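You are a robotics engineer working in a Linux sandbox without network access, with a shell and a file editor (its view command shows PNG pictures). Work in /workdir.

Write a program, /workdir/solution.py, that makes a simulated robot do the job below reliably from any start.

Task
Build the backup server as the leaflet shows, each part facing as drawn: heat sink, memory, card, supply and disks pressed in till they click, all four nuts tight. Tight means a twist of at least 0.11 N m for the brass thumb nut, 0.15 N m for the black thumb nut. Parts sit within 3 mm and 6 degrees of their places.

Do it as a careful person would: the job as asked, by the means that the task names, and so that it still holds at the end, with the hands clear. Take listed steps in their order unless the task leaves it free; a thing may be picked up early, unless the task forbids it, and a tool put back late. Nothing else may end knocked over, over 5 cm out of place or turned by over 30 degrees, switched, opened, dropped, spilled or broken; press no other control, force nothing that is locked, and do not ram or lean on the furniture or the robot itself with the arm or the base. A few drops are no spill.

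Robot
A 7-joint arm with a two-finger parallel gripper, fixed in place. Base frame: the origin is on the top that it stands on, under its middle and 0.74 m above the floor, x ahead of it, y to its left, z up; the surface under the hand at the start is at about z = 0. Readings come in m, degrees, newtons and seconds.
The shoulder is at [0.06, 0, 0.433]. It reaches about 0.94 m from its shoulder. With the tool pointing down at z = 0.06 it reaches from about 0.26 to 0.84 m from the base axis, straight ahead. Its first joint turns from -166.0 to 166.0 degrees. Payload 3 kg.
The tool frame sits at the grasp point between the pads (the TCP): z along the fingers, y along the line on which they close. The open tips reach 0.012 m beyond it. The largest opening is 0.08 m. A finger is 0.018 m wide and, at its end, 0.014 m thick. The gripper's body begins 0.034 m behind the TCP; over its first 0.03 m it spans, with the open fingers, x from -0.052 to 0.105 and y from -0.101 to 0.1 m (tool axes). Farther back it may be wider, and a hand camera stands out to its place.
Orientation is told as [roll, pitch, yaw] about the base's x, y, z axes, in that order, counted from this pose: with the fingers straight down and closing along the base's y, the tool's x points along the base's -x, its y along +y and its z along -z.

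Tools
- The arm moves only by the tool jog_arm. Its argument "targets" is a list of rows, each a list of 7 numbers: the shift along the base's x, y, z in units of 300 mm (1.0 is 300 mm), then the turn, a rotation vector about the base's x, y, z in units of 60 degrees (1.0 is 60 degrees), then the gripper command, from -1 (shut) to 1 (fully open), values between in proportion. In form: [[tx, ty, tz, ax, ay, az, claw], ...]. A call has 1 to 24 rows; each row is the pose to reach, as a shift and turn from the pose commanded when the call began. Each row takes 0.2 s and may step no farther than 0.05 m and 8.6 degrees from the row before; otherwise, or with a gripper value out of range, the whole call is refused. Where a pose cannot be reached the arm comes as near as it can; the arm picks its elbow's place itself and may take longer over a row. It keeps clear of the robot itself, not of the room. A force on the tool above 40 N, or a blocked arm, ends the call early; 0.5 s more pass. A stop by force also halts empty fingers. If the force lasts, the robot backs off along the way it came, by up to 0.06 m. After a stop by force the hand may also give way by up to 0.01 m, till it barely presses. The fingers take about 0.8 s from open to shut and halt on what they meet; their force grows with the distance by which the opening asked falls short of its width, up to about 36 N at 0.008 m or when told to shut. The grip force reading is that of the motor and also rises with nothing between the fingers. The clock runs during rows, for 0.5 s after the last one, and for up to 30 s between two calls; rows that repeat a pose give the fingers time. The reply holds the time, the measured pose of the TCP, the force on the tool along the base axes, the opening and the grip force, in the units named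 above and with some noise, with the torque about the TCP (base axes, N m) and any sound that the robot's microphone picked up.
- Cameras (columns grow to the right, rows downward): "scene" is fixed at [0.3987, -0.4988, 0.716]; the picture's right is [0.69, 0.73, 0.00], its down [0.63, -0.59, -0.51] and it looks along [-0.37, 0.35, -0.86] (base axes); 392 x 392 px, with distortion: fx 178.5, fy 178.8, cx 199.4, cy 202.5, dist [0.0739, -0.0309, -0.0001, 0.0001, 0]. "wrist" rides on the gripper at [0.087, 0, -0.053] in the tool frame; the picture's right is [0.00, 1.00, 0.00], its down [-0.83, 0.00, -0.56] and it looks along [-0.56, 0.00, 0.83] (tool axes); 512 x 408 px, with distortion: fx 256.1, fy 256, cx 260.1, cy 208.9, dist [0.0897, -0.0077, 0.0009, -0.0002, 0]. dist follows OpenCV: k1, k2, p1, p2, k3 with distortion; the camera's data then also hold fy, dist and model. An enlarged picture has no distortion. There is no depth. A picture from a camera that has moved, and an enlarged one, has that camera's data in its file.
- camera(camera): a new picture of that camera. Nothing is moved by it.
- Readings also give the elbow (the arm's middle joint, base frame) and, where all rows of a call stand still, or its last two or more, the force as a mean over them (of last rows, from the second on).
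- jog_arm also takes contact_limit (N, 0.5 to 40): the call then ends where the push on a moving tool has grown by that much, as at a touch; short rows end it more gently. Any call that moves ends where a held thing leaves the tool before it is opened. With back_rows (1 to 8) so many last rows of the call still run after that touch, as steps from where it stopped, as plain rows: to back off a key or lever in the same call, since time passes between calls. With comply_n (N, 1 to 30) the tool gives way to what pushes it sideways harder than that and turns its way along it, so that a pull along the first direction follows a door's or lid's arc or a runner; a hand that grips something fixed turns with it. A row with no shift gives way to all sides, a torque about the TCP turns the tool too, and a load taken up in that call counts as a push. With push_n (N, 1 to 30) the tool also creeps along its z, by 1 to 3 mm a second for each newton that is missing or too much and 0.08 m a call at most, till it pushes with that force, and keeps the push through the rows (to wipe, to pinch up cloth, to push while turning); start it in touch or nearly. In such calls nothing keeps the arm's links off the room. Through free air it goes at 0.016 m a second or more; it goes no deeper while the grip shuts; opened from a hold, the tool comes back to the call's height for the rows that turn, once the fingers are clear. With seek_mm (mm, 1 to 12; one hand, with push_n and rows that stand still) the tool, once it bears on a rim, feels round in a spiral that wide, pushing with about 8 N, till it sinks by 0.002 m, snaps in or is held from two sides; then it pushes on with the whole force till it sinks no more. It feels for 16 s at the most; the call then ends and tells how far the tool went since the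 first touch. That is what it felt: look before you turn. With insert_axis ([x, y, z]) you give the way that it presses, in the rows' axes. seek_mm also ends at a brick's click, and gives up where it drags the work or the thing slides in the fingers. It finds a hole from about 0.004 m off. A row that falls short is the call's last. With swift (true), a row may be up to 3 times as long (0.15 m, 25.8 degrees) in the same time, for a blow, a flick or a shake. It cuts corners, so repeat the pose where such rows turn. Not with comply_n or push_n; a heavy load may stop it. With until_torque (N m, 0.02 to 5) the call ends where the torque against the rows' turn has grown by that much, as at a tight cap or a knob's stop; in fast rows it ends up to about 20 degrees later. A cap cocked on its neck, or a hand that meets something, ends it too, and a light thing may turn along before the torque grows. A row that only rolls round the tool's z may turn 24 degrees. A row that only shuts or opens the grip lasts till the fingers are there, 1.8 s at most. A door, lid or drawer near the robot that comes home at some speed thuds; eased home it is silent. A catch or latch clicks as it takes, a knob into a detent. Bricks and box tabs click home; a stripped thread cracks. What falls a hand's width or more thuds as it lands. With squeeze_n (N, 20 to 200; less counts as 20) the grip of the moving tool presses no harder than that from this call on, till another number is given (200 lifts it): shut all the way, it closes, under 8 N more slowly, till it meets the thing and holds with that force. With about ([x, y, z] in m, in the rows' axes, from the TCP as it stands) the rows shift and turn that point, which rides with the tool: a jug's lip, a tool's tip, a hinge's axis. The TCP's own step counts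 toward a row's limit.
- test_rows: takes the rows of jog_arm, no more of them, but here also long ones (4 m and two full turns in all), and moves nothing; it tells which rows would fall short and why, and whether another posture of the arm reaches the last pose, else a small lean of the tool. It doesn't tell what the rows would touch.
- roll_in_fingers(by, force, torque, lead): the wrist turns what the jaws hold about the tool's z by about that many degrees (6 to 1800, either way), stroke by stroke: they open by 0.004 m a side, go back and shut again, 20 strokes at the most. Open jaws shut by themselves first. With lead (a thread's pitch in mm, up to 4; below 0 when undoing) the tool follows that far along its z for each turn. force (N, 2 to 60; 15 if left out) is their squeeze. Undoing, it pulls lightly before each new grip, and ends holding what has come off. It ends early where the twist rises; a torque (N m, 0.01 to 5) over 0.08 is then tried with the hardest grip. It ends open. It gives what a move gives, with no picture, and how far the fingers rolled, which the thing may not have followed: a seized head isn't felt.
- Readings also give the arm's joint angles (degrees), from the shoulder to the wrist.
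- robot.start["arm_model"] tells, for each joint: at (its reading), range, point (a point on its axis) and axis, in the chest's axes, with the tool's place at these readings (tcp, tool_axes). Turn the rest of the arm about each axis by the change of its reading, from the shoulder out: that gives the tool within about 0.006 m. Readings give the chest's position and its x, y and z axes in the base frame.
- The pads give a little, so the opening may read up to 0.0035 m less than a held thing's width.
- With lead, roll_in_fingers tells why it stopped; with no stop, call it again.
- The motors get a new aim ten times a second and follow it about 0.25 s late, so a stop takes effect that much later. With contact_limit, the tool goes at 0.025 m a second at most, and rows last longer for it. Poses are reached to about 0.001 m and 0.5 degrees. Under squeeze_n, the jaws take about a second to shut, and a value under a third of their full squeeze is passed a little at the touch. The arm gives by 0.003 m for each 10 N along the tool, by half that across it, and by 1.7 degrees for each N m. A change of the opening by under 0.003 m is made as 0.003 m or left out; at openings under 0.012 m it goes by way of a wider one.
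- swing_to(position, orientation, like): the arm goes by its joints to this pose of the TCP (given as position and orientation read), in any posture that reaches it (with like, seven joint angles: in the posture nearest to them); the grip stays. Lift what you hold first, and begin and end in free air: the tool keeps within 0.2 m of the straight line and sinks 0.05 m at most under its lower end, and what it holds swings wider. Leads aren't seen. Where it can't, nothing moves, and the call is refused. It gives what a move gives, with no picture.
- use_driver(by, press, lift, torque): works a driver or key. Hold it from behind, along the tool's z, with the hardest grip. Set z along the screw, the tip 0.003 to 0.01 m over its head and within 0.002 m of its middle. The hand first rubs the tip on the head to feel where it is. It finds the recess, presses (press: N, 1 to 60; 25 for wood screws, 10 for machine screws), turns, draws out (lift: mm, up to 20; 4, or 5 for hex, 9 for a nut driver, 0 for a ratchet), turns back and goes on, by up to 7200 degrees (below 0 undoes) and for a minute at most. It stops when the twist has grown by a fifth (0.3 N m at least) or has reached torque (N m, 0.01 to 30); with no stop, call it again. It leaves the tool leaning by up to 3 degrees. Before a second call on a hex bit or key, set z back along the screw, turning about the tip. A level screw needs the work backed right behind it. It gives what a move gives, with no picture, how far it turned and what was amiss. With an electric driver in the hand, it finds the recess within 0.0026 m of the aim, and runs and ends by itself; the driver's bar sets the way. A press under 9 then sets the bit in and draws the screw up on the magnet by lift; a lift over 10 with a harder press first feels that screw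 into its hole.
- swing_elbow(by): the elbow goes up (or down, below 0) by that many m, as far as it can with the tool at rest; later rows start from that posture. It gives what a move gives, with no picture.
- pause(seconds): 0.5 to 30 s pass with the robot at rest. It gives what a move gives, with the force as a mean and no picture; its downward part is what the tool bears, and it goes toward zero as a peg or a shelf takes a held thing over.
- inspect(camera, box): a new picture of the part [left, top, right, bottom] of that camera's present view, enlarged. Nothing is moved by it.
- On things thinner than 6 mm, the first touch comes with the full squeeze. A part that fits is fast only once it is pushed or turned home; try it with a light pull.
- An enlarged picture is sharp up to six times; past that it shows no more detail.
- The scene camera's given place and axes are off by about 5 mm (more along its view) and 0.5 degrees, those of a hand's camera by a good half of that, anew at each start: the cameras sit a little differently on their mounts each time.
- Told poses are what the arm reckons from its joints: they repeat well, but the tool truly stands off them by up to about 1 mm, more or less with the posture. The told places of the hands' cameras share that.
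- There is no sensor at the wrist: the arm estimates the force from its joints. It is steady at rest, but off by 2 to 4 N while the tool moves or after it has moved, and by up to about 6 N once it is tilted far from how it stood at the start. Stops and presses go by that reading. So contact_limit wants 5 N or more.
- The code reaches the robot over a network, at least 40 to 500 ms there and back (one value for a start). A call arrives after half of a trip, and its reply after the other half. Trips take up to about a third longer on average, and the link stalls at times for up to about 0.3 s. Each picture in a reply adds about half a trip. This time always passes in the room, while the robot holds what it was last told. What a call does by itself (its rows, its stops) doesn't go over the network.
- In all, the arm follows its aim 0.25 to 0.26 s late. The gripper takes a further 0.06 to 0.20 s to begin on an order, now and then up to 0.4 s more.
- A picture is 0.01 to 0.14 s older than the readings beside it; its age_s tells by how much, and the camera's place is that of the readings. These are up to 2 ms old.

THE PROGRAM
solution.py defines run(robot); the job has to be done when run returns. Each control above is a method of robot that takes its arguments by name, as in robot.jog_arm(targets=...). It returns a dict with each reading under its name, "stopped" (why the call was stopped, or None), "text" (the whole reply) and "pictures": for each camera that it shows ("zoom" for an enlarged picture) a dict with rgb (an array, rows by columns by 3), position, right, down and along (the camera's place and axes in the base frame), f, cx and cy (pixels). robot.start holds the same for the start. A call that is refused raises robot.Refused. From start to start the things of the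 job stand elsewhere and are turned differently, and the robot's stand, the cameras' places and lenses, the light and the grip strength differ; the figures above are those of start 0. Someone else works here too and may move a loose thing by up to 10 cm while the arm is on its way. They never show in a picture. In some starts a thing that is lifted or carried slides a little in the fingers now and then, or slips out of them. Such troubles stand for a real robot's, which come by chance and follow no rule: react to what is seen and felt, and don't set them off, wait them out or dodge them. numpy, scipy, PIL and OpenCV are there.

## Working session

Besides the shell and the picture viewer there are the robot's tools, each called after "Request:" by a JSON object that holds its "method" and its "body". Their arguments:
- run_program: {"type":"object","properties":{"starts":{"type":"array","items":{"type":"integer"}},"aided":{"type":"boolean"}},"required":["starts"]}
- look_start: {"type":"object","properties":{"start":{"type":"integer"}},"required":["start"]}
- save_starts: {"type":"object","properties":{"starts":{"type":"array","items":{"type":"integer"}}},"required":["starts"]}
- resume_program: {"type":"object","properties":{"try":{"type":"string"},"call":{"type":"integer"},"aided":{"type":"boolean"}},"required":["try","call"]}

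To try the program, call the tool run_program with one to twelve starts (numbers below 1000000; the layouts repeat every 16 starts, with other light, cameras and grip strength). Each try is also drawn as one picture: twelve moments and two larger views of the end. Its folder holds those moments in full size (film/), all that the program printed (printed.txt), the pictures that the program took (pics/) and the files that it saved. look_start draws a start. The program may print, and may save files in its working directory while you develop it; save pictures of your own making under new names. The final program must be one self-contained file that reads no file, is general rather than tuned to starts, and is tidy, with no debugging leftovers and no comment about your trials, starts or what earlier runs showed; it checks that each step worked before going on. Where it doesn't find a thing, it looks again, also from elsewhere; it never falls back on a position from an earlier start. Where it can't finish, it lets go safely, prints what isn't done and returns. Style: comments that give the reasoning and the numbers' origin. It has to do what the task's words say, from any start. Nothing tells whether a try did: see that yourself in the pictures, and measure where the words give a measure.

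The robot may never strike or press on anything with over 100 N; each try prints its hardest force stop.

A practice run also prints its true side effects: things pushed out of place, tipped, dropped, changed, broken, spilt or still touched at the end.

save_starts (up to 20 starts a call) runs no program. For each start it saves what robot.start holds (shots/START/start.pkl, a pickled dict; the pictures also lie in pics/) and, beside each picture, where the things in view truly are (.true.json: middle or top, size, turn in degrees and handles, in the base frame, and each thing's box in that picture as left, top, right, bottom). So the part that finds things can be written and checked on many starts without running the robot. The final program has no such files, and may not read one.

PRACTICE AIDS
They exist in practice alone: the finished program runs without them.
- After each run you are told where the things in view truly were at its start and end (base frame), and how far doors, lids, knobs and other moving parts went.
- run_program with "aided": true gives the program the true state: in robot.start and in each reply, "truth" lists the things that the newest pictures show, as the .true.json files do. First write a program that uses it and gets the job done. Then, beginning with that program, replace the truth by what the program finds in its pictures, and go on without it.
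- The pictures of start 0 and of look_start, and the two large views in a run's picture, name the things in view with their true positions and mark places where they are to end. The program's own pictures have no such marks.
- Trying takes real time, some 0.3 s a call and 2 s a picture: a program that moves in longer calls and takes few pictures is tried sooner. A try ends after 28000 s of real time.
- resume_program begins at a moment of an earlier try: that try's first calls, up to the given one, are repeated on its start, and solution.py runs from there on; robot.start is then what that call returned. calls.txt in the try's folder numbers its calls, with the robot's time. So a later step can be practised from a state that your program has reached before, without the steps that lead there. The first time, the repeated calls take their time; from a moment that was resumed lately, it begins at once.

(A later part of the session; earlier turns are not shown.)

```bash
cd /workdir && cat src/30_vision.py
```

```text
# ---------------------------------------------------------------------------------------------------------------------
# Seeing: shapes, pictures, and fitting the one to the other
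# ---------------------------------------------------------------------------------------------------------------------

def block(x, y, z, colour=None, is_round=False):
    """A solid in millimetres. Each of x, y, z is a (low, high) pair, or a size about zero."""
    spans = np.array([s if isinstance(s, tuple) else (-s / 2, s / 2) for s in (x, y, z)], float) * MM
    return spans.mean(1), abs(spans[:, 1] - spans[:, 0]) / 2, is_round, colour


def about(middle, size):
    return middle - size / 2, middle + size / 2


def rod(x, y, diameter, z, colour=None):
    return block(about(x, diameter), about(y, diameter), z, colour, True)


def loop(corners):
    """The closed chain of line segments through these points."""
    corners = np.asarray(corners, float)
    return np.stack([corners, np.roll(corners, -1, 0)], 1)


def ring(centre, diameter, axis=2, sides=40, phase=0):
    """A circle or regular polygon drawn on a face, in millimetres."""
    spoke = np.eye(3)[(axis + 1) % 3] * diameter / 2
    return loop((np.array(centre) + rot(axis, phase + np.arange(sides) * 360 / sides) @ spoke) * MM)


def frame(x, y, z):
    """A rectangle drawn on a level face, in millimetres."""
    centre, half = block(x, y, (z, z))[:2]
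    return loop(centre + half * [[1, 1, 0], [-1, 1, 0], [-1, -1, 0], [1, -1, 0]])


class Shape:
    """Blocks and upright rods, with lines drawn on them."""

    CORNERS = np.array(list(itertools.product((-1, 1), repeat=3)))
    EDGES = np.array([(a, b) for a, b in itertools.combinations(CORNERS, 2) if abs(a - b).sum() == 2])

    def __init__(self, solids, lines=()):
        self.centres, self.halves, self.is_round = (np.array([s[i] for s in solids]) for i in range(3))
        self.colours = [s[3] for s in solids]
        lines = list(lines)
        for centre, half, is_round, colour in solids:
            if colour and is_round:
                lines += [ring((centre + end * half * Z) / MM, 2 * half[0] / MM) for end in (-1, 1)]
            elif colour:  # a solid without a colour only hides what is behind it
                lines.append(centre + half * self.EDGES)
        self.lines = np.concatenate(lines + [np.zeros((0, 2, 3))])
        self.low, self.high = (self.centres - self.halves).min(0), (self.centres + self.halves).max(0)
        self.middle, self.radius = (self.low + self.high) / 2, norm(self.high - self.low) / 2
        self.corners = self.middle + (self.high - self.low) / 2 * self.CORNERS

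    def outline(self, eye):
        """All line segments, with the flanks of the rods as seen from this point."""
        seen = self.is_round & np.array([bool(c) for c in self.colours])
        centres, halves = self.centres[seen], self.halves[seen]
        away = (eye - centres) * [1, 1, 0]
        spread = np.degrees(np.arccos(np.minimum(halves[:, 0] / np.maximum(norm(away), 1e-6), 1)))
        flanks = [centres + np.einsum("nij,nj->ni", rot(2, side * spread), unit(away)) * halves[:, :1]
                  for side in (1, -1)]
        return np.concatenate([self.lines] + [np.stack([f - halves * Z, f + halves * Z], 1) for f in flanks])

    def hides(self, eye, points, grown=-0.00015):
        """Which points lie behind a solid, seen from the eye (both in this shape's frame)."""
        halves = np.maximum(self.halves + grown, 0)
        start, way = eye - self.centres, (points - eye)[:, None] + 1e-12
        first, second = (-halves - start) / way, (halves - start) / way
        enter, leave = np.minimum(first, second), np.maximum(first, second)
        a, b = (way[..., :2] ** 2).sum(2), (way[..., :2] * start[:, :2]).sum(2)
        chord = np.sqrt(np.maximum(b * b - a * ((start[:, :2] ** 2).sum(1) - halves[:, 0] ** 2), 0))
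        enter = np.maximum(enter.max(2), np.where(self.is_round, (-b - chord) / a, 0))
        leave = np.minimum(leave.min(2), np.where(self.is_round, (-b + chord) / a, 1))
        return (enter < np.minimum(leave, 1)).any(1)


def spaced(lines, spacing):
    """Evenly spaced places along line segments: the segment's index and the share of its length."""
    lengths = norm(lines[:, 1] - lines[:, 0]) + 1e-9
    ends = np.cumsum(lengths)
    places = np.arange(spacing / 2, ends[-1], spacing)
    index = np.searchsorted(ends, places)
    return index, 1 - (ends[index] - places) / lengths[index]


def along(lines, index, share):
    way = lines[index, 1] - lines[index, 0]
    return lines[index, 0] + share[:, None] * way, unit(way)


# Hue (degrees), saturation and brightness of each material, as seen against the table's own grey in varied light.
ANY_HUE, DIRECTIONS = (-180, 180), 8
COLOURS = {"brass": ((34, 50), (0.4, 1), (0.3, 9)), "yellow": ((44, 54), (0.4, 1), (0.5, 9)),
           "orange": ((14, 27), (0.55, 1), (0.4, 9)), "copper": ((12, 30), (0.5, 1), (0.15, 9)),
           "red": ((-14, 5), (0.35, 1), (0.2, 9)), "green": ((130, 180), (0.25, 1), (0.1, 1)),
           "blue": ((219, 232), (0.5, 1), (0.35, 9)), "black": (ANY_HUE, (0, 0.3), (0, 0.5)),
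           "dark": (ANY_HUE, (0, 0.2), (0, 0.45)), "grey": (ANY_HUE, (0, 0.17), (0.15, 1.2)),
           "steel": (ANY_HUE, (0, 0.2), (0.2, 9)), "pale": (ANY_HUE, (0, 0.18), (0.65, 9)),
           "mat": ((203, 219), (0.25, 0.65), (0.3, 1.3)), "ground": (ANY_HUE, (0, 0.15), (0.5, 9))}
LAYERS = {colour: DIRECTIONS + i for i, colour in enumerate(COLOURS)}


def within(values, limits, softness):
    return np.clip(1 + np.minimum(values - limits[0], limits[1] - values) / softness, 0, 1)


def table_grey(views):
    """The table fills most of the brighter, colourless part of the pictures."""
    pixels = np.concatenate([view.rgb[::6, ::6].reshape(-1, 3) for view in views]).astype(float)
    light = pixels.mean(1)
    tint = pixels.std(1) / (light + 5)
    bright = light >= np.median(light)
    return np.median(pixels[bright & (tint <= np.percentile(tint[bright], 70))], 0)


class View:
    """A picture without distortion. `screens` lists (shape, pose) pairs that may stand in front of things."""

    def __init__(self, picture, mount, screens=(), white=None):
        axes = Rotation.from_matrix(np.array([picture[name] for name in ("right", "down", "along")]).T).as_matrix()
        self.told = Pose(picture["position"], axes)
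        self.camera = self.told @ mount
        self.f, self.centre = picture["f"], np.array([picture["cx"], picture["cy"]]) - 0.2
        self.rgb = picture["rgb"]
        self.size = np.array(self.rgb.shape[1::-1])
        self.screens, self.white, self.maps = list(screens), white, {}
        # The power lifts the edges between the many dark faces. The tensor sums squared slopes over the colours.
        tone = cv2.GaussianBlur(((self.rgb.astype(np.float32) + 8) / 263) ** 0.6, (0, 0), 0.7)
        du, dv = (cv2.Scharr(tone, -1, *order) / 32 for order in ((1, 0), (0, 1)))
        self.tensor = np.stack([(du * du).sum(2), (du * dv).sum(2), (dv * dv).sum(2)], 2)
        grain = np.sqrt(np.percentile(self.tensor[..., 0] + self.tensor[..., 2], 30))
        self.faint = 0.004 + 2 * grain  # an edge of this slope counts half

    def project(self, points):
        local = (points - self.camera.t) @ self.camera.R
        return local[..., :2] / np.maximum(local[..., 2:], 0.01) * self.f + self.centre

    def shows(self, pixels, margin=3):
        return ((pixels >= margin) & (pixels <= self.size - 1 - margin)).all(-1)

    def slope(self, tensor, normals):
        """The picture's slope across an edge with this normal, less what runs the other way."""
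        u, v = normals[..., 0], normals[..., 1]
        across = tensor[..., 0] * u * u + 2 * tensor[..., 1] * u * v + tensor[..., 2] * v * v
        return np.sqrt(np.maximum(across - 4 * (tensor[..., 0] + tensor[..., 2] - across), 0))

    def strength(self, slope):
        return slope ** 2 / (slope ** 2 + self.faint ** 2)

    def clues(self, cell):
        """Maps of how much each edge direction and each plain colour shows within about a cell (pixels) of a place."""
        if not self.maps:
            angles = np.arange(DIRECTIONS) * np.pi / DIRECTIONS
            edges = [self.strength(self.slope(self.tensor, np.array([-np.sin(a), np.cos(a)], np.float32)) / 2)
                     for a in angles]
            plain = 1 - 0.5 * self.strength(np.sqrt(self.tensor[..., 0] + self.tensor[..., 2]) / 3)
            balanced = cv2.GaussianBlur(((self.rgb + 4.0) / (self.white + 4)).astype(np.float32), (0, 0), 0.7)
            hue, saturation, brightness = cv2.split(cv2.cvtColor(balanced, cv2.COLOR_RGB2HSV))
            colours = [plain * within(wrap(hue - sum(h) / 2) + sum(h) / 2, h, 6) * within(saturation, s, 0.12)
                       * within(brightness, b, 0.15) for h, s, b in COLOURS.values()]
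            colours[-1] = np.maximum(*colours[-2:])  # a mat is ground too
            self.maps[1] = (np.stack(edges + colours, 2) * 255).astype(np.uint8)
        cell = int(round(1.4 ** round(math.log(max(cell, 1), 1.4))))  # few sizes, so that the maps can be kept
        if cell not in self.maps:
            pooled = cv2.dilate(self.maps[1], np.ones((cell // 2 * 2 + 1,) * 2, np.uint8))
            self.maps[cell] = np.ascontiguousarray(pooled[::cell // 3 + 1, ::cell // 3 + 1])
        return self.maps[cell], cell // 3 + 1

    def in_sight(self, shape, pose, points):
        """Which points of a placed shape this picture shows."""
        seen = self.shows(self.project(pose @ points))
        seen[seen] = ~shape.hides(pose.inv @ self.camera.t, points[seen])
        for screen, place in self.screens:
            if screen is not shape or norm(place.t - pose.t) > 0.006:
                seen[seen] = ~screen.hides(place.inv @ self.camera.t, (place.inv @ pose) @ points[seen])
        return seen

    def edge_samples(self, shape, pose, count):
        """About so many places on the shape's edges that are in sight, as `spaced` gives them, and the lines."""
        lines = shape.outline(pose.inv @ self.camera.t)
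        pixel = norm(pose @ shape.middle - self.camera.t) / self.f
        index, share = spaced(lines, max(3 * pixel, norm(lines[:, 1] - lines[:, 0]).sum() / (8 * count)))
        points, tangents = along(lines, index, share)
        # An edge that points at the camera is too short in the picture to tell anything.
        seen = abs((unit(points - pose.inv @ self.camera.t) * tangents).sum(1)) < 0.96
        seen[seen] = self.in_sight(shape, pose, points[seen])
        chosen = np.flatnonzero(seen)
        chosen = chosen[np.linspace(0, len(chosen) - 1, min(count, len(chosen))).astype(int)]
        return lines, index[chosen], share[chosen]

    def normals(self, points, tangents):
        way = unit(self.project(points + tangents * 1e-4) - self.project(points))
        return np.stack([-way[..., 1], way[..., 0]], -1)

    def nearest_edges(self, pixels, normals, reach):
        """For each half pixel within reach along each normal: the offset and strength of the nearest edge."""
        offsets = np.arange(-2 * reach, 2 * reach + 1) / 2
        probes = (pixels[:, None] + normals[:, None] * offsets[:, None]).astype(np.float32)
        slope = self.slope(cv2.remap(self.tensor, probes, None, cv2.INTER_CUBIC), normals[:, None])
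        before, after = np.roll(slope, 1, 1), np.roll(slope, -1, 1)
        peak = (slope > before) & (slope >= after) & (slope > 0.4 * self.faint)
        peak[:, [0, -1]] = False
        exact = offsets + 0.25 * (after - before) / np.maximum(2 * slope - before - after, 1e-9)
        column = np.arange(len(offsets))
        left = np.maximum.accumulate(np.where(peak, column, -999), 1)
        right = np.minimum.accumulate(np.where(peak, column, 999)[:, ::-1], 1)[:, ::-1]
        nearest = np.clip(np.where(column - left <= right - column, left, right), 0, column[-1])
        return (np.take_along_axis(np.where(peak, exact, 999), nearest, 1),
                np.take_along_axis(self.strength(slope) * peak, nearest, 1))


def nudged(pose, pivot, change):
    """A pose shifted (m) and turned (degrees) about a point, all in its own frame."""
    turn = turn_by(change[3:])
    return pose @ Pose(change[:3] + pivot - turn @ pivot, turn)


def fit(shape, guess, views, spread, pivot=None, count=400):
    """The pose near a guess at which a shape's edges lie on the pictures' edges, and the share of them that do.

    `spread` tells how far the guess may be off (one sigma): mm along and degrees about the shape's own axes.
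    """
    spread = np.array(spread, float) * [MM, MM, MM, 1, 1, 1]
    pivot = shape.middle if pivot is None else pivot
    random = np.random.default_rng(0)
    change, share = np.zeros(6), 0.0  # in units of the spread
    for scatter, tries, widths in ((1, 600, (4, 3, 2, 1.5, 1)), (0.2, 60, (2, 1.5, 1, 0.8)), (0, 1, (1, 0.8, 0.8))):
        pose = nudged(guess, pivot, change * spread)
        steps = [nudged(guess, pivot, (change + 0.01 * e) * spread) for e in np.eye(6)]
        samples = []
        for view in views:
            points, tangents = along(*view.edge_samples(shape, pose, count // len(views)))
            if len(points):
                pixels, normals = view.project(pose @ points), view.normals(pose @ points, tangents @ pose.R.T)
                rates = np.stack([((view.project(p @ points) - pixels) * normals).sum(1) / 0.01 for p in steps], 1)
                samples.append((view, pixels, normals, rates))
        if sum(len(s[1]) for s in samples) < 12:
            return guess, 0.0
        rates = np.concatenate([s[3] for s in samples])
        reach = int(np.clip(3 * scatter * np.percentile(norm(rates), 80), 0, 70)) + 4
        offset, strength = map(np.concatenate, zip(*(v.nearest_edges(p, n, reach) for v, p, n, _ in samples)))
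        row = np.arange(len(rates))
        products = (rates[:, :, None] * rates[:, None]).reshape(-1, 36)

        def match(moves, width):
            expected = moves @ rates.T
            column = np.clip(np.rint(2 * (expected + reach)).astype(int), 0, 4 * reach)
            found = offset[row, column]
            return found, strength[row, column] * np.exp(-0.5 * ((found - expected) / width) ** 2)

        # Thin walls give many parallel edges to lock on wrongly, so many starts compete and the worse half drops out.
        moves = random.normal(0, 1, (tries, 6)) * scatter * np.linspace(0, 1.5, tries)[:, None] ** 0.5
        trust = 150 / max(len(rates), 60)  # neighbouring samples err together: all count as some 40 at half a pixel
        for width in widths:
            for _ in range(2):
                found, weight = match(moves, width)
                weight = weight * trust / width ** 2
                moves = np.linalg.solve((weight @ products).reshape(-1, 6, 6) + np.eye(6),
                                        ((weight * found) @ rates - change)[..., None])[..., 0]
            shares = match(moves, min(width, 1.5))[1].mean(1)
            order = np.argsort(0.004 * norm(change + moves) ** 2 - shares)[:len(moves) // 2 + 1]
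            moves, share = moves[order], shares[order[0]]
        change = change + moves[0]
    return nudged(guess, pivot, change * spread), share


def calibrate(shape, guess, views):
    """How the camera truly sits on its mount, and the pose of a shape that stands flat, from views with many yaws."""
    sightings = []
    for view in views:
        own, share = fit(shape, guess, [view], (4, 4, 3, 0.4, 0.4, 0.7), count=600)
        points, tangents = along(*view.edge_samples(shape, own, 150))
        if share > 0.4 and len(points) > 100:
            sightings.append((view, points, view.project(own @ points), view.normals(own @ points, tangents @ own.R.T)))
    if len(sightings) < 3:
        raise Trouble("saw the chassis too seldom to set up the camera")
    # The mount is off by some 3 mm and 0.3 degrees; the shape's height and slant are those of the table.
    spread = np.array([3 * MM] * 3 + [0.4] * 3 + [10 * MM, 10 * MM, 0.02 * MM, 0.01, 0.01, 3])

    def unpack(x):
        x = x * spread
        return Pose(x[:3], turn_by(x[3:6])), nudged(Pose(guess.t * [1, 1, 0], rot(2, guess.yaw)), 0 * Z, x[6:])

    def misses(x):
        mount, pose = unpack(x)
        result = [x]
        for view, points, pixels, normals in sightings:
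            view.camera = view.told @ mount
            result.append(((view.project(pose @ points) - pixels) * normals).sum(1))
        return np.concatenate(result)

    return unpack(least_squares(misses, np.zeros(12), loss="soft_l1").x)


class Sketch:
    """A shape in one way of resting, boiled down to sample points for a quick search over a wide area.

    There are three groups of samples: edges, faces in the shape's most telling colour, and its other faces together
    with the bare ground around it.
    """

    SECTORS, SLANTS = 12, np.array([0, 20, 38, 55])  # the directions for which it is known what is in sight

    def __init__(self, shape, key_colour, turn):
        self.shape, self.key_layer = shape, LAYERS[key_colour]
        middle = turn @ shape.middle
        self.rest = Pose([-middle[0], -middle[1], -(shape.corners @ turn.T)[:, 2].min()], turn)
        self.middle, half = self.rest @ shape.middle, abs(self.rest @ shape.corners).max(0)
        self.radius = norm(half[:2])
        random = np.random.default_rng(0)
        eyes = [self.rest.inv @ (self.middle + rot(2, 360 * i / self.SECTORS) @ rot(1, slant) @ Z * 0.4)
                for slant in self.SLANTS for i in range(self.SECTORS)]

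        def group(points, extras, weights=1):
            """The points most often in sight, in random order, with their tangents or layers and their sight table."""
            sight = np.array([~shape.hides(eye, points) for eye in eyes])
            often = sight.mean(0)
            chosen = np.argsort(-np.log(random.random(len(points))) / (weights * often ** 2 + 1e-9))[:120]
            chosen = chosen[often[chosen] > 0.05]
            return self.rest @ points[chosen], extras[chosen], sight[:, chosen]

        def on_faces(colour):
            solids = random.choice([i for i, c in enumerate(shape.colours) if c == colour], 250)
            halves = shape.halves[solids]
            areas = np.cumsum(halves.prod(1)[:, None] / halves * (1 + 8 * abs(turn[2])), 1)  # tops are lit best
            axis = (random.random((250, 1)) * areas[:, 2:] > areas).sum(1)
            spot = random.uniform(-0.65, 0.65, (250, 3))
            spot[np.arange(250), axis] = random.choice(SIDES, 250)
            flank = shape.is_round[solids] & (axis < 2)
            spot[flank, :2] = unit(spot[flank, :2])
            return shape.centres[solids] + spot * halves

        lines = shape.outline(eyes[0])
        points, tangents = along(lines, *spaced(lines, norm(lines[:, 1] - lines[:, 0]).sum() / 500))
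        others = sorted(set(shape.colours) - {None, key_colour})
        border = frame(2 * half[0] / MM + 16, 2 * half[1] / MM + 16, 0)
        ground = self.rest.inv @ along(border, random.integers(0, 4, 250), random.random(250))[0]
        layers = np.repeat([LAYERS[colour] for colour in others + ["ground"]], 250)
        self.groups = [group(points, tangents @ turn.T), group(on_faces(key_colour), np.full(250, self.key_layer)),
                       group(np.concatenate([on_faces(colour) for colour in others] + [ground]), layers)]

    def pose(self, place):
        return Pose(place[:3], rot(2, place[3])) @ self.rest

    def promising(self, spots, views):
        """The spots on the table near which some picture shows both an edge and the key colour."""
        wanted = np.zeros(len(spots), bool)
        for view in views:
            middles = np.c_[spots, np.full(len(spots), self.middle[2] * 1.5)]
            pixels = view.project(middles)
            inside = np.flatnonzero(view.shows(pixels, 0))
            maps, stride = view.clues(2 * self.radius * view.f / view.camera.t[2])
            near = maps[tuple((pixels[inside, ::-1] // stride).astype(int).T)]
            wanted[inside] |= (near[:, self.key_layer] > 110) & (near[:, :DIRECTIONS].max(1) > 128)
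        return spots[wanted]

    def rate(self, places, views, tolerance, count):
        """How well the pictures agree at each place (rows of x, y, z, yaw), from 0 to 1."""
        totals, counts = np.zeros((2, 3, len(places)))
        cos, sin = np.cos(np.radians(places[:, 3])), np.sin(np.radians(places[:, 3]))
        terms = np.c_[places[:, :3], cos, sin, np.ones(len(places))].astype(np.float32)
        middles = places[:, :3] + self.middle
        for view in views:
            margin = -0.6 * self.shape.radius * view.f / norm(view.camera.t - middles)[:, None]
            inside = np.flatnonzero(view.shows(view.project(middles), margin))
            if not len(inside):
                continue
            maps, stride = view.clues(tolerance * view.f / np.median(norm(view.camera.t - middles[inside])))

            def in_camera(vectors, are_points, rows):
                """A turn about z and a shift are linear in `terms`, so one product places all samples."""
                basis = [np.tile(axis * are_points, (len(vectors), 1)) for axis in (X, Y, Z)]
                basis += [vectors * [1, 1, 0], np.cross(Z, vectors), vectors * Z - are_points * view.camera.t]
                return terms[rows] @ (np.array(basis) @ view.camera.R).transpose(2, 0, 1).astype(np.float32)

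            for rows in np.array_split(inside, len(inside) * count // 40000 + 1):
                towards = unit(view.camera.t - middles[rows])
                bearing = np.degrees(np.arctan2(towards[:, 1], towards[:, 0])) - places[rows, 3]
                slant = np.searchsorted((self.SLANTS[1:] + self.SLANTS[:-1]) / 2, np.degrees(np.arccos(towards[:, 2])))
                direction = slant * self.SECTORS + np.rint(bearing / 360 * self.SECTORS).astype(int) % self.SECTORS
                for i, (points, extras, sight) in enumerate(self.groups):
                    used = slice(count if i == 0 else count // 2)
                    x, y, z = in_camera(points[used], 1, rows)
                    x, y, layer = x / np.maximum(z, 0.01), y / np.maximum(z, 0.01), extras[used]
                    if i == 0:
                        dx, dy, dz = in_camera(extras[used], 0, rows)
                        angle = np.arctan2(dy - y * dz, dx - x * dz)
                        layer = (angle * (DIRECTIONS / np.pi) + (DIRECTIONS + 0.5)).astype(np.int32) % DIRECTIONS
                    u, v = ((w * (view.f / stride) + float(c / stride + 1.5)).astype(np.int32) - 1
                            for w, c in zip((x, y), view.centre))
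                    seen = (sight[direction, used] & (u >= 0) & (u < maps.shape[1]) & (v >= 0) & (v < maps.shape[0]))
                    values = maps.take((v * maps.shape[1] + u) * maps.shape[2] + layer, mode="clip")
                    totals[i, rows] += (values * seen).sum(1) / 255
                    counts[i, rows] += seen.sum(1)
        # What is hardly in any picture must not score by luck.
        return np.cbrt((totals / (counts + 0.05 * count)).prod(0))

    def search(self, views, spots, heights, period, most):
        """The best distinct places. `spots` gives the (x, y) to try for a grid step; the grid is refined by halves."""
        step = np.clip(self.radius / 8, 0.005, 0.012)
        yaws = np.linspace(0, period, max(round(np.radians(period) * self.radius / step), 1), endpoint=False)
        steps = np.array([step, step, 0, period / len(yaws)])
        ground = self.promising(spots(step), views)
        if not len(ground):
            return []
        levels = np.unique(np.round(np.array(heights) / 0.02) * 0.02 + 0.004)
        places = np.concatenate([np.c_[ground, np.tile([z, yaw], (len(ground), 1))] for z in levels for yaw in yaws])
        for count, keep in ((12, len(places) // 8 + 3000), (40, 1500)):
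            places = places[np.argsort(-self.rate(places, views, 1.6 * step, count))[:keep]]
        places = np.concatenate([places[abs(places[:, 2] - z) < 0.0125] * [1, 1, 0, 1] + [0, 0, z, 0] for z in heights])
        while steps[0] > 0.0016:
            steps = steps / 2
            children = np.unique(np.array(list(itertools.product((-0.5, 0.5), repeat=4))) * steps, axis=0)
            places = (places[:, None] + children).reshape(-1, 4)
            places = places[np.argsort(-self.rate(places, views, 1.5 * steps[0], 50 if steps[0] > 0.0016 else 120))]
            # Only a few of each neighbourhood go on, so that one good find does not crowd out the others.
            cells = np.floor(places / [0.012, 0.012, 1, 30]).astype(int) @ [1, 1000, 0, 1000000]
            order = np.argsort(cells, kind="stable")
            rank = np.arange(len(order)) - np.searchsorted(cells[order], cells[order])
            places = places[np.sort(order[rank < 8])[:500]]
        best = []
        while len(places) and len(best) < most:
            best.append(places[0])
            turned = abs(wrap(places[:, 3] - places[0, 3], period or 1)) > 25
            places = places[(norm(places[:, :2] - places[0, :2]) > max(0.006, self.radius / 3)) | turned]
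        return best
```

```bash
cd /workdir && cat src/40_parts.py src/45_scene.py dev/debug.py dev/lib.py dev/mk.sh dev/p_survey.py
```

```text
# ---------------------------------------------------------------------------------------------------------------------
# The kit. Sizes are measured from close pictures, to about 0.1 mm. Each part's origin is the middle of its underside,
# and its axes are those of the chassis when it faces as the leaflet draws it: x towards the disks, y to the supply.
# ---------------------------------------------------------------------------------------------------------------------

FLOOR, STANDOFF, BOARD_TOP, SHOULDER_OF_POST = 8, 15, 3, 108.7
BOARD_PLACE = (-82, -35)
HOLES = ((-53, -50), (53, 44))  # in the board; the studs stand under them
STUD_TOP, POST_TOP = 30, 131
SOCKET, CHIPSET, CARD_SLOT, MEMORY_SLOTS = (32, -30), (-17, -9), (-52, -4), ((-16, 28), (-16, 51))
SUPPLY_PLACE, FAN_PLACES, POSTS = (-85, 73), ((12, -50), (12, 50)), ((76, -90), (76, 90))
BAYS = [(100, 26 * (i - 2.5)) for i in range(6)]
DISK_ORDER = ("blue", "orange", "blue", "blue", "orange", "blue")


def pockets(places, length, width, z, colour):
    """Solids and lines of pockets. Their rims are flat for 1.65 mm and then slope inwards, to lead a part in."""
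    return ([block(about(x, length), about(y, width), z, colour) for x, y in places],
            [frame(about(x, length - 3.3), about(y, width - 3.3), z[1]) for x, y in places])


def assembled(*groups):
    return Shape(*([item for group in groups for item in group[i]] for i in range(2)))


def chassis_shape():
    x, y = (-155, 155), (-110.6, 108)
    walls = [block(span, y, (0, 22), "steel") for span in ((-155, -152.3), (152.3, 155))]
    walls += [block(x, span, (0, 22), "steel") for span in ((-110.6, -107.9), (105.3, 108))]
    solids, lines = walls + [block(x, y, (0, FLOOR))], [frame((-152.3, 152.3), (-107.9, 105.3), FLOOR)]
    for hole in itertools.product(*zip(*HOLES)):
        place = np.add(BOARD_PLACE, hole)
        solids.append(rod(*place, 11.2, (FLOOR, STANDOFF), "brass"))
        if hole in HOLES:
            solids.append(rod(*place, 4.9, (STANDOFF, STUD_TOP - 1.6), "steel"))
    for place in POSTS:
        solids += [rod(*place, 10.4, (FLOOR, SHOULDER_OF_POST)),
                   rod(*place, 6, (SHOULDER_OF_POST, POST_TOP - 1.7), "steel")]
        top = ring((*place, SHOULDER_OF_POST), 12.1, sides=6, phase=30)
        lines += [top, np.stack([top[:, 0], top[:, 0] * [1, 1, 0] + FLOOR * MM * Z], 1)]
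    return assembled((solids, lines), pockets([SUPPLY_PLACE], 117.3, 51.3, (FLOOR, 22), "steel"),
                     pockets(FAN_PLACES, 22.2, 57.2, (FLOOR, 32), "black"),
                     pockets(BAYS, 79, 21.1, (FLOOR, 63), "dark"))


def board_shape():
    x, y = SOCKET
    solids = [block(130, 125, (0, BOARD_TOP), "green"),
              block(about(CHIPSET[0], 22), about(CHIPSET[1], 22), (BOARD_TOP, 23), "black"),
              block(about(x, 13.6), about(y, 13.6), (BOARD_TOP, 3.2), "dark"),
              block(about(x, 35.4), about(y, 35.4), (BOARD_TOP, 3.1), "brass")]
    for a in SIDES:
        solids += [block(about(x + a * 19.8, 1.8), about(y, 41.4), (BOARD_TOP, 6), "pale"),
                   block(about(x, 41.4), about(y + a * 19.8, 1.8), (BOARD_TOP, 6), "pale")]
        for b in SIDES:  # the corner brackets that take the heat sink
            solids += [block(about(x + a * 25.8, 1.6), about(y + b * 21.1, 11), (BOARD_TOP, 15), "black"),
                       block(about(x + a * 21.1, 11), about(y + b * 25.8, 1.6), (BOARD_TOP, 15), "black")]
    return assembled((solids, [ring((*hole, BOARD_TOP), 6.8) for hole in HOLES]),
                     pockets([CARD_SLOT], 10.55, 51.25, (BOARD_TOP, 10), "pale"),
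                     pockets(MEMORY_SLOTS, 75.2, 10.55, (BOARD_TOP, 10), "blue"))


def disk_shape(colour):
    label = [loop(np.array([[-29.5, y, 13.3], [29.5, y, 13.3], [29.5, y, 86.7], [-29.5, y, 86.7]]) * MM)
             for y in (-5.9, 5.9)]
    return Shape([block(69.7, 11.8, (0, 94.8), "steel"), block(69.7, 11.8, (94.8, 100), colour),
                  block((3.2, 32.6), 9.6, (100, 119.6), colour), block(71, 13, (0, 20))], label)


def nut_shape(head, neck, neck_height, bore, colour):
    top = neck_height + 10
    return Shape([rod(0, 0, head, (neck_height, top), colour), rod(0, 0, neck, (0, neck_height), colour)],
                 [ring((0, 0, z), bore) for z in (0, top)])


RESTS = {"upright": np.eye(3), "on +x": rot(1, 90), "on -x": rot(1, -90), "on +y": rot(0, -90), "on -y": rot(0, 90),
         "upside down": rot(1, 180)}


class Kind:
    """A sort of part: its looks, its bulk, the turn after which it is the same again, and how many the kit has."""

    def __init__(self, name, colour, shape, hull, period, count=1):
        self.name, self.colour, self.shape, self.hull = name, colour, shape, Boxes.of(hull)
        self.period, self.count = period, count
        self.rests = ["upright"] + ["on +x"] * (period == 0)


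def span(place, length, width, low, high):
    return *about(place[0], length), *about(place[1], width), low, high


MIDDLE = (0, 0)
CHASSIS = Kind("chassis", "dark", chassis_shape(),
               [(-155, 155, -111, 108, 0, FLOOR), (-155, -152, -111, 108, 0, 22), (152, 155, -111, 108, 0, 22),
                (-155, 155, -111, -108, 0, 22), (-155, 155, 105, 108, 0, 22), (60.5, 139.5, -76, 76, 0, 63),
                span(SUPPLY_PLACE, 117, 51, 0, 22)] + [span(p, 22, 57, 0, 32) for p in FAN_PLACES]
               + [span(p, 11, 11, 0, SHOULDER_OF_POST) for p in POSTS] + [span(p, 6, 6, 0, POST_TOP) for p in POSTS]
               + [span(np.add(BOARD_PLACE, h), 5, 5, 0, STUD_TOP) for h in HOLES], 360)
BOARD = Kind("mainboard", "green", board_shape(),
             [span(MIDDLE, 130, 125, 0, BOARD_TOP), span(CHIPSET, 22, 22, 0, 23), span(CARD_SLOT, 10.5, 51, 0, 10),
              span(SOCKET, 41, 41, 0, 6)] + [span(p, 75, 10.5, 0, 10) for p in MEMORY_SLOTS]
             + [span(np.add(SOCKET, (a * 21, b * 21)), 11, 11, 0, 15) for a in SIDES for b in SIDES], 360)
BRASS_NUT = Kind("brass thumb nut", "brass", nut_shape(19, 12.8, 12.1, 5.5, "brass"), [span(MIDDLE, 17, 17, 0, 22)], 0, 2)
PROCESSOR = Kind("processor", "pale", Shape([block(33.8, 33.8, (0, 1.5), "green"), block(32.3, 32.3, (1.5, 6), "pale")]),
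                 [span(MIDDLE, 34, 34, 0, 6)], 90)
HEAT_SINK = Kind("heat sink", "copper", Shape([block(45.8, 45.7, (0, 5.5), "copper")]
                                    + [block(46, about(4.04 * (i - 5.5), 1.75), (5.5, 32), "copper") for i in range(12)]),
                 [span(MIDDLE, 46, 46, 0, 32)], 180)
MEMORY = Kind("memory module", "green", Shape([block(68, 1.6, (0, 30), "green"), block(69, 4, (0, 7))]
                                     + [block(about(16 * (i - 1.5), 12), 3.7, (11, 27.1), "black") for i in range(4)]),
              [span(MIDDLE, 68, 3.7, 0, 30)], 180, 2)
CARD = Kind("card", "red", Shape([block(1.65, 44, (0, 46.1), "red"), block(13.8, (-21.8, -3.1), (28.3, 43.9), "steel"),
                           block(3.7, (0, 16.1), (14.2, 31.1), "black"), block(4, 45, (0, 7))]),
            [span(MIDDLE, 3.7, 44, 0, 46), (-7, 7, -22, -3, 28, 44)], 360)
SUPPLY = Kind("power supply", "yellow", Shape([block(109.2, 43.3, (0, 39.8), "black"),
                                     block((-49.7, 5.7), 32.2, (39.8, 39.9), "yellow")]),
              [span(MIDDLE, 110, 44, 0, 40)], 360)
FAN = Kind("fan", "grey", Shape([block(15.1, 50, (0, 50.1), "grey"), block(16, 51, (0, 9))], [ring((x, 0, 25.1), 45.8, 0) for x in (-7.5, 7.5)]),
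           [span(MIDDLE, 15, 50, 0, 50)], 180, 2)
DISKS = {colour: Kind(colour + " disk", colour, disk_shape(colour), [span(MIDDLE, 70, 12, 0, 100), (3, 33, -5, 5, 100, 120)],
                      360, DISK_ORDER.count(colour)) for colour in ("orange", "blue")}
BAR = Kind("clamp bar", "yellow", Shape([block(16, 202.2, (0, 9.6), "yellow")], [ring((0, y, 9.6), 7.7) for y in (-90, 90)]),
           [span(MIDDLE, 16, 202, 0, 10)], 180)
BLACK_NUT = Kind("black thumb nut", "black", nut_shape(24, 13.6, 8.1, 6.5, "black"), [span(MIDDLE, 22, 22, 0, 18)], 0, 2)
# The leaflet is an A3 sheet that leans back at 60 degrees, 8 mm up from where its plane meets the table.
LEAFLET_SLOPE = Pose(R=rot(0, 60)) @ at(0, 8, 0)
LEAFLET_FRAMES = [frame(420, (0, 297), 0), frame(402, (8, 94), 0), frame(402, (95, 182), 0), frame((-122, -41), (8, 182), 0)]
LEAFLET = Kind("leaflet", "pale", Shape([block(420, (4, 5), (0, 1))], [LEAFLET_SLOPE @ f for f in LEAFLET_FRAMES]), [], 360)
LEAFLET.hull = Boxes.join([Boxes.of([(-212, 212, 0, 299, -150, 0)]).placed(LEAFLET_SLOPE), Boxes.of([(-212, 212, 3, 160, 0, 8)])])
# Large things come first, so that small ones are not mistaken for details of them.
KINDS = [BOARD, SUPPLY, BAR, *DISKS.values(), HEAT_SINK, CARD, MEMORY, FAN, PROCESSOR, BRASS_NUT, BLACK_NUT]


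# ---------------------------------------------------------------------------------------------------------------------
# The scene: what lies where
# ---------------------------------------------------------------------------------------------------------------------

MAT, STAND = 8 * MM, 16 * MM  # heights of the mats, and of the processor's stand on one
TABLE = Boxes.of([(-1000, 1000, -1000, 1000, -100, 0)])
# Before anything is known: the tallest part is 131 mm, and the leaflet stands somewhere beyond half a metre.
UNKNOWN_ROOM = Boxes.join([Boxes.of([(-1000, 1000, -1000, 1000, -100, 140)])]
                          + [Boxes.of([(500, 1000, -200, 200, 0, 270)]).placed(at(0, 0, 0, a)) for a in (-70, -35, 0, 35)])
# Places to look down from, in the chassis' frame (mm): over the mats at its two ends, then farther afield.
LOOKOUTS = [[(230, -60), (430, -60), (-230, -60), (-430, -60)],
            [(-330, 80), (-330, -230), (0, -20), (330, -230), (330, 80)],
            [(560, -100), (140, -260), (-140, -260), (-560, -100)]]
SURVEY_HEIGHT = 0.36


class Thing:
    def __init__(self, kind, pose):
        self.kind, self.pose = kind, pose
        self.fitted = False  # True once it is built in

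    @property
    def hull(self):
        return self.kind.hull.placed(self.pose)

    @property
    def middle(self):
        return self.pose @ self.kind.shape.middle

    def gap_to(self, boxes):
        return self.kind.hull.gaps(self.pose.t[None], self.pose.R[None], boxes)[0]


def grid(centre, radius, step):
    line = np.arange(-radius, radius + step, step)
    spots = np.stack(np.meshgrid(line, line), -1).reshape(-1, 2)
    return spots[norm(spots) <= radius] + centre[:2]


class Scene:
    """Takes pictures with the wrist camera and keeps track of the things that they show."""

    def __init__(self, arm):
        self.arm = arm
        self.lens = arm.robot.start["pictures"]["wrist"]
        self.camera = arm.pose.inv @ View(self.lens, Pose()).told  # in the tool frame
        self.mount, self.white = Pose(), None
        self.chassis = self.leaflet = self.held = None
        self.things, self.sketches = [], {}

    def obstacles(self, *without):
        if self.leaflet is None:
            return UNKNOWN_ROOM
        return Boxes.join([TABLE, self.leaflet.hull] + [t.hull for t in self.things if t not in without])

    def screens(self):
        pads = fingers(self.arm.width)
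        hand = Shape([(c, h + 0.001, False, None) for c, h in zip(pads.centres, pads.halves)])
        return [(hand, self.arm.pose)] + [(thing.kind.shape, thing.pose) for thing in self.things]

    def shoot(self, box):
        picture = self.arm.robot.inspect(camera="wrist", box=[int(round(b)) for b in box])["pictures"]["zoom"]
        return View(picture, self.mount, self.screens(), self.white)

    def wide(self):
        return self.shoot([0, 0, *self.lens["rgb"].shape[1::-1]])

    def quarters(self):
        half = np.array(self.lens["rgb"].shape[1::-1]) // 2
        return [self.shoot([*(corner * half), *((corner + 1) * half)]) for corner in np.array([[0, 0], [1, 0], [0, 1], [1, 1]])]

    def close_up(self, points, margin):
        """A picture enlarged as far as it still takes in these points with a margin (m); sharp up to six times."""
        local = (self.arm.pose @ self.camera @ self.mount).inv @ points
        depth = np.maximum(local[:, 2:], 0.02)
        flat = local[:, :2] / depth
        pixels = flat * (1 + self.lens["dist"][0] * np.minimum(norm(flat), 1.3) ** 2)[:, None] * self.lens["f"]
        size = np.array(self.lens["rgb"].shape[1::-1])
        low, high = (np.clip(pick(pixels + side * margin / depth * self.lens["f"], 0) + (self.lens["cx"], self.lens["cy"]), 0, size)
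                     for pick, side in ((np.min, -1), (np.max, 1)))
        extent = size * max(((high - low) / size).max(), 1 / 6)
        corner = np.clip((low + high - extent) / 2, 0, size - extent)
        return self.shoot([*corner, *(corner + extent)])

    def go_look(self, target, distance, slant=0):
        """Brings the camera's axis onto a point, by the easiest yaw. Returns whether it got there."""
        clearance = Clearance(self.obstacles(), self.arm.opening)
        ahead = math.degrees(math.atan2(target[1], target[0]))
        tilt = math.degrees(math.acos(self.camera.R[2, 2]))
        for turn in (0, 35, -35, 70, -70, 110, -110, 180):
            R = tool_turn(ahead + turn, tilt - slant)
            pose = Pose(target - R @ (self.camera @ (distance * Z)), R)
            if clearance.of_tool([pose]) > 0.02 and (posture_choices([pose], self.arm.q)[1] > 4).any():
                try:
                    self.arm.travel([pose], clearance)
                    return True
                except Trouble:
                    pass
        return False

    def sketch(self, kind, rest):
        if (kind, rest) not in self.sketches:
            self.sketches[kind, rest] = Sketch(kind.shape, kind.colour, RESTS[rest])
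        return self.sketches[kind, rest]

    def tint(self, kind, pose, views):
        """The share of a part's most telling colour that the pictures show where it should be."""
        sketch = self.sketch(kind, "upright")
        points = sketch.rest.inv @ sketch.groups[1][0]
        values = []
        for view in views:
            maps, stride = view.clues(2)
            pixels = view.project(pose @ points[view.in_sight(kind.shape, pose, points)])
            values += list(maps[(*(np.rint(pixels[:, ::-1]).astype(int) // stride).T, sketch.key_layer)])
        return sum(values) / 255 / (len(values) + 3)

    def measure(self, kind, guess, views, spread, pivot=None):
        """A part's pose near a guess, and how sure that is, from 0 to 1."""
        views = [v for v in views if v.shows(v.project(guess @ kind.shape.middle), -0.5 * kind.shape.radius * v.f / 0.3)] or views
        pose, share = fit(kind.shape, guess, views, spread, pivot)
        return pose, share * min(1, 0.3 + 1.2 * self.tint(kind, pose, views))

    def candidates(self, kind, views, spots, rests):
        """Where the pictures may show a part of this kind: (sureness, pose), best first."""
        found = []
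        heights = [0, MAT] + [STAND] * (kind is PROCESSOR)
        for rest in rests:
            sketch = self.sketch(kind, rest)
            places = sketch.search(views, spots, heights, kind.period if rest == "upright" else 360, 2 * kind.count + 2)
            for place, rating in zip(places, sketch.rate(np.array(places).reshape(-1, 4), views, 0.002, 120)):
                if rating > 0.45:
                    tip = 1.5 if rest == "upright" else 6
                    pose, sureness = self.measure(kind, sketch.pose(place), views, (1.5, 1.5, 2.5, tip, tip, 3))
                    found.append((math.sqrt(sureness * rating), pose))
        return sorted(found, key=lambda entry: -entry[0])

    def set_up(self):
        """Finds the chassis, learns from it how the camera is mounted, and finds the leaflet behind it."""
        self.arm.set_opening(0)
        views = []
        for bearing in (0, -35, 35, -70, 70):
            if self.go_look(rot(2, bearing) @ [0.35, 0, 0], 0.42):
                views.append(self.wide())
                self.white = table_grey(views)
                for view in views:
                    view.white = self.white
                sketch = self.sketch(CHASSIS, "upright")
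                places = sketch.search(views, lambda step: grid(np.array([0.3, 0]), 0.3, step), [0], 360, 3)
                found = [fit(CHASSIS.shape, sketch.pose(p), views[-1:], (4, 4, 3, 0.4, 0.4, 1)) for p in places]
                pose, share = max(found, key=lambda entry: entry[1], default=(None, 0))
                LOG("chassis", [round(f[1], 2) for f in found])
                if share > 0.45:
                    break
        else:
            raise Trouble("the chassis is not to be seen")
        # Rolling the hand on the spot shows the camera's place about the tool's axis.
        bearing = math.degrees(math.atan2(pose.t[1], pose.t[0]))
        for yaw in (-85, -10, 65, 140):
            try:
                self.arm.travel([Pose(rot(2, bearing) @ [0.375, 0, 0.26], tool_turn(bearing + yaw))], Clearance(UNKNOWN_ROOM, 0))
                views.append(self.wide())
            except Trouble:
                continue
        self.mount, pose = calibrate(CHASSIS.shape, pose, views)
        self.chassis = Thing(CHASSIS, pose)
        self.chassis.fitted = True
        self.things.append(self.chassis)
        for view in views:
            view.camera = view.told @ self.mount
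            view.screens.append((CHASSIS.shape, pose))
        found = [fit(LEAFLET.shape, pose @ at(x, y, 0), views, (20, 5, 0.3, 0.1, 0.1, 3))
                 for x in (-40, 0, 40) for y in range(135, 250, 12)]
        place, share = max(found, key=lambda entry: entry[1])
        LOG("mount", self.mount.t / MM, turn_between(np.eye(3), self.mount.R), "chassis", pose.t / MM, pose.yaw,
            "leaflet", (pose.inv @ place).t / MM, (pose.inv @ place).yaw, sorted(round(f[1], 2) for f in found)[::-4])
        # A leaflet that was not made out is taken to stand as near as it can.
        self.leaflet = Thing(LEAFLET, place if share > 0.4 else pose @ at(0, 135, 0))

    def missing(self):
        return [kind for kind in KINDS if sum(thing.kind is kind for thing in self.things) < kind.count]

    def free_spots(self, centre, radius):
        """A function that gives, for a grid step, the spots around a point where a part can lie."""
        def spots(step):
            places = grid(centre, radius, step)
            behind = self.leaflet.pose.inv @ np.c_[places, np.zeros(len(places))]
            return places[(behind[:, 1] < 0) | ((abs(behind[:, 0]) > 0.21) & (behind[:, 1] < 0.12))]
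        return spots

    def add_finds(self, views, spots, kinds):
        for kind in kinds:
            for sureness, pose in self.candidates(kind, views, spots, kind.rests):
                thing = Thing(kind, pose)
                clear = thing.gap_to(Boxes.join(t.hull for t in self.things)) > -0.003
                if clear and kind in self.missing():
                    LOG("  %s %.2f" % (kind.name, sureness), (thing.middle / MM).round(), round(pose.yaw), round(pose.tilt))
                if sureness > 0.55 and clear and kind in self.missing():
                    self.things.append(thing)
                    for view in views:
                        view.screens.append((kind.shape, pose))

    def survey(self):
        """Looks over the table, from more and more places, till no part is missing."""
        self.arm.set_opening(0)
        tall = Boxes.of([(side * 160, side * 620, -380, 200, 0, 135) for side in SIDES]).placed(self.chassis.pose)
        views = []
        for lookouts in LOOKOUTS:
            for x, y in lookouts:
                if self.go_look(self.chassis.pose @ (np.array([x, y, 0]) * MM), SURVEY_HEIGHT):
                    views += self.quarters()
            self.add_finds(views, self.free_spots(self.chassis.pose.t, 0.65), self.missing())
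            if not self.missing():
                return


import pickle, time
np.set_printoptions(suppress=True, linewidth=220, precision=2)
_log = open("log.txt", "a")
def LOG(*a):
    print(*[("%.2f" % x if isinstance(x, float) else x) for x in a], file=_log, flush=True)
_shots = [0]
_shoot = Scene.shoot
def _shoot_saved(self, box):
    view = _shoot(self, box); _shots[0] += 1
    state = dict(rgb=cv2.imencode(".png", view.rgb)[1], told=(view.told.t, view.told.R), f=view.f, centre=view.centre, mount=(self.mount.t, self.mount.R), white=self.white,
                 tool=(self.arm.pose.t, self.arm.pose.R), width=self.arm.width, things=[(t.kind.name, t.pose.t, t.pose.R) for t in self.things])
    view.name = "v%03d" % _shots[0]
    pickle.dump(state, open(view.name + ".pkl", "wb"))
    return view
Scene.shoot = _shoot_saved
import glob, pickle, sys, time
for _f in sorted(glob.glob('/workdir/src/[1-4]*.py')): exec(compile(open(_f).read(), _f, 'exec'))
np.set_printoptions(suppress=True, linewidth=200, precision=3)
def hand_screen(width):
    b=fingers(width); return Shape([(c,h+0.0015,False,None) for c,h in zip(b.centres,b.halves)])
def loadview(f, mount=Pose()):
    r=pickle.load(open(f,'rb')); p=r['pictures']; p=p.get('zoom') or p.get('wrist')
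    v=View(p,mount); v.name=f.split('/')[-1][:-4]
    if 'tool' in r: v.tool=Pose(*r['tool']); v.screens=[(hand_screen(r['width_']),v.tool)]
    return v
def overlay(v, items, scale=1, gamma=0.7, n=1500):
    im=(255*(v.rgb[:,:,::-1]/255.)**gamma).astype(np.uint8)
    im=cv2.resize(im,None,fx=scale,fy=scale,interpolation=cv2.INTER_CUBIC)
    for shape,pose in items:
        pts,tg=along(*v.edge_samples(shape,pose,n))
        if not len(pts): continue
        px=v.project(pose@pts); o,s=v.nearest_edges(px,v.normals(pose@pts,tg@pose.R.T),4)
        good=(abs(o[:,8])<1.0)&(s[:,8]>0.3)
        for q,g in zip((px+0.5)*scale-0.5,good):
            cv2.circle(im,(int(round(q[0]*16)),int(round(q[1]*16))),10,(0,255,0) if g else (255,0,255),-1,cv2.LINE_AA,4)
    cv2.putText(im,getattr(v,'name',''),(3,12),0,0.45,(0,255,255))
    return im
def tile(ims, cols, out='/tmp/m.png'):
    h=max(i.shape[0] for i in ims); w=max(i.shape[1] for i in ims); rows=-(-len(ims)//cols)
    W=np.zeros((rows*h,cols*w,3),np.uint8)
    for k,i in enumerate(ims): W[k//cols*h:k//cols*h+i.shape[0],k%cols*w:k%cols*w+i.shape[1]]=i
    cv2.imwrite(out,W)
import json
NAMES={'server chassis':CHASSIS,'mainboard':BOARD,'processor':PROCESSOR,'cooling fan':FAN,'clamp bar':BAR,'brass thumb nut':BRASS_NUT,'heat sink':HEAT_SINK,'memory module':MEMORY,'network card':CARD,'power supply':SUPPLY,'hard disk':DISKS['blue'],'black thumb nut':BLACK_NUT}
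def truth(s):
    th={}
    for f in glob.glob(f'/workdir/shots/{s%16}/pics/*.true.json'):
        for t in json.load(open(f))['things']: th[(t['name'],tuple(t['centre']))]=t
    return list(th.values())
def rectify(v,pose,xr,yr,res):
    xs=np.arange(xr[0],xr[1],res); ys=np.arange(yr[1],yr[0],-res); P=np.stack([*np.meshgrid(xs,ys),np.zeros((len(ys),len(xs)))],-1)*MM
    return cv2.remap(np.ascontiguousarray(v.rgb[:,:,::-1]),v.project(pose@P).astype(np.float32),None,cv2.INTER_LINEAR)
#!/bin/bash
# usage: mk.sh extra files... ; builds a development solution.py from src/[1-4]* plus the given files
cd /workdir; cat src/[1-4]*.py "$@" > solution.py; (cd /tmp; python3 /workdir/solution.py) && echo built
def run(robot):
    arm=Arm(robot); scene=Scene(arm); t=time.process_time()
    scene.set_up(); LOG('cpu',time.process_time()-t)
    scene.survey(); LOG('cpu',time.process_time()-t)
    print('missing',[k.name for k in scene.missing()],_shots)
```

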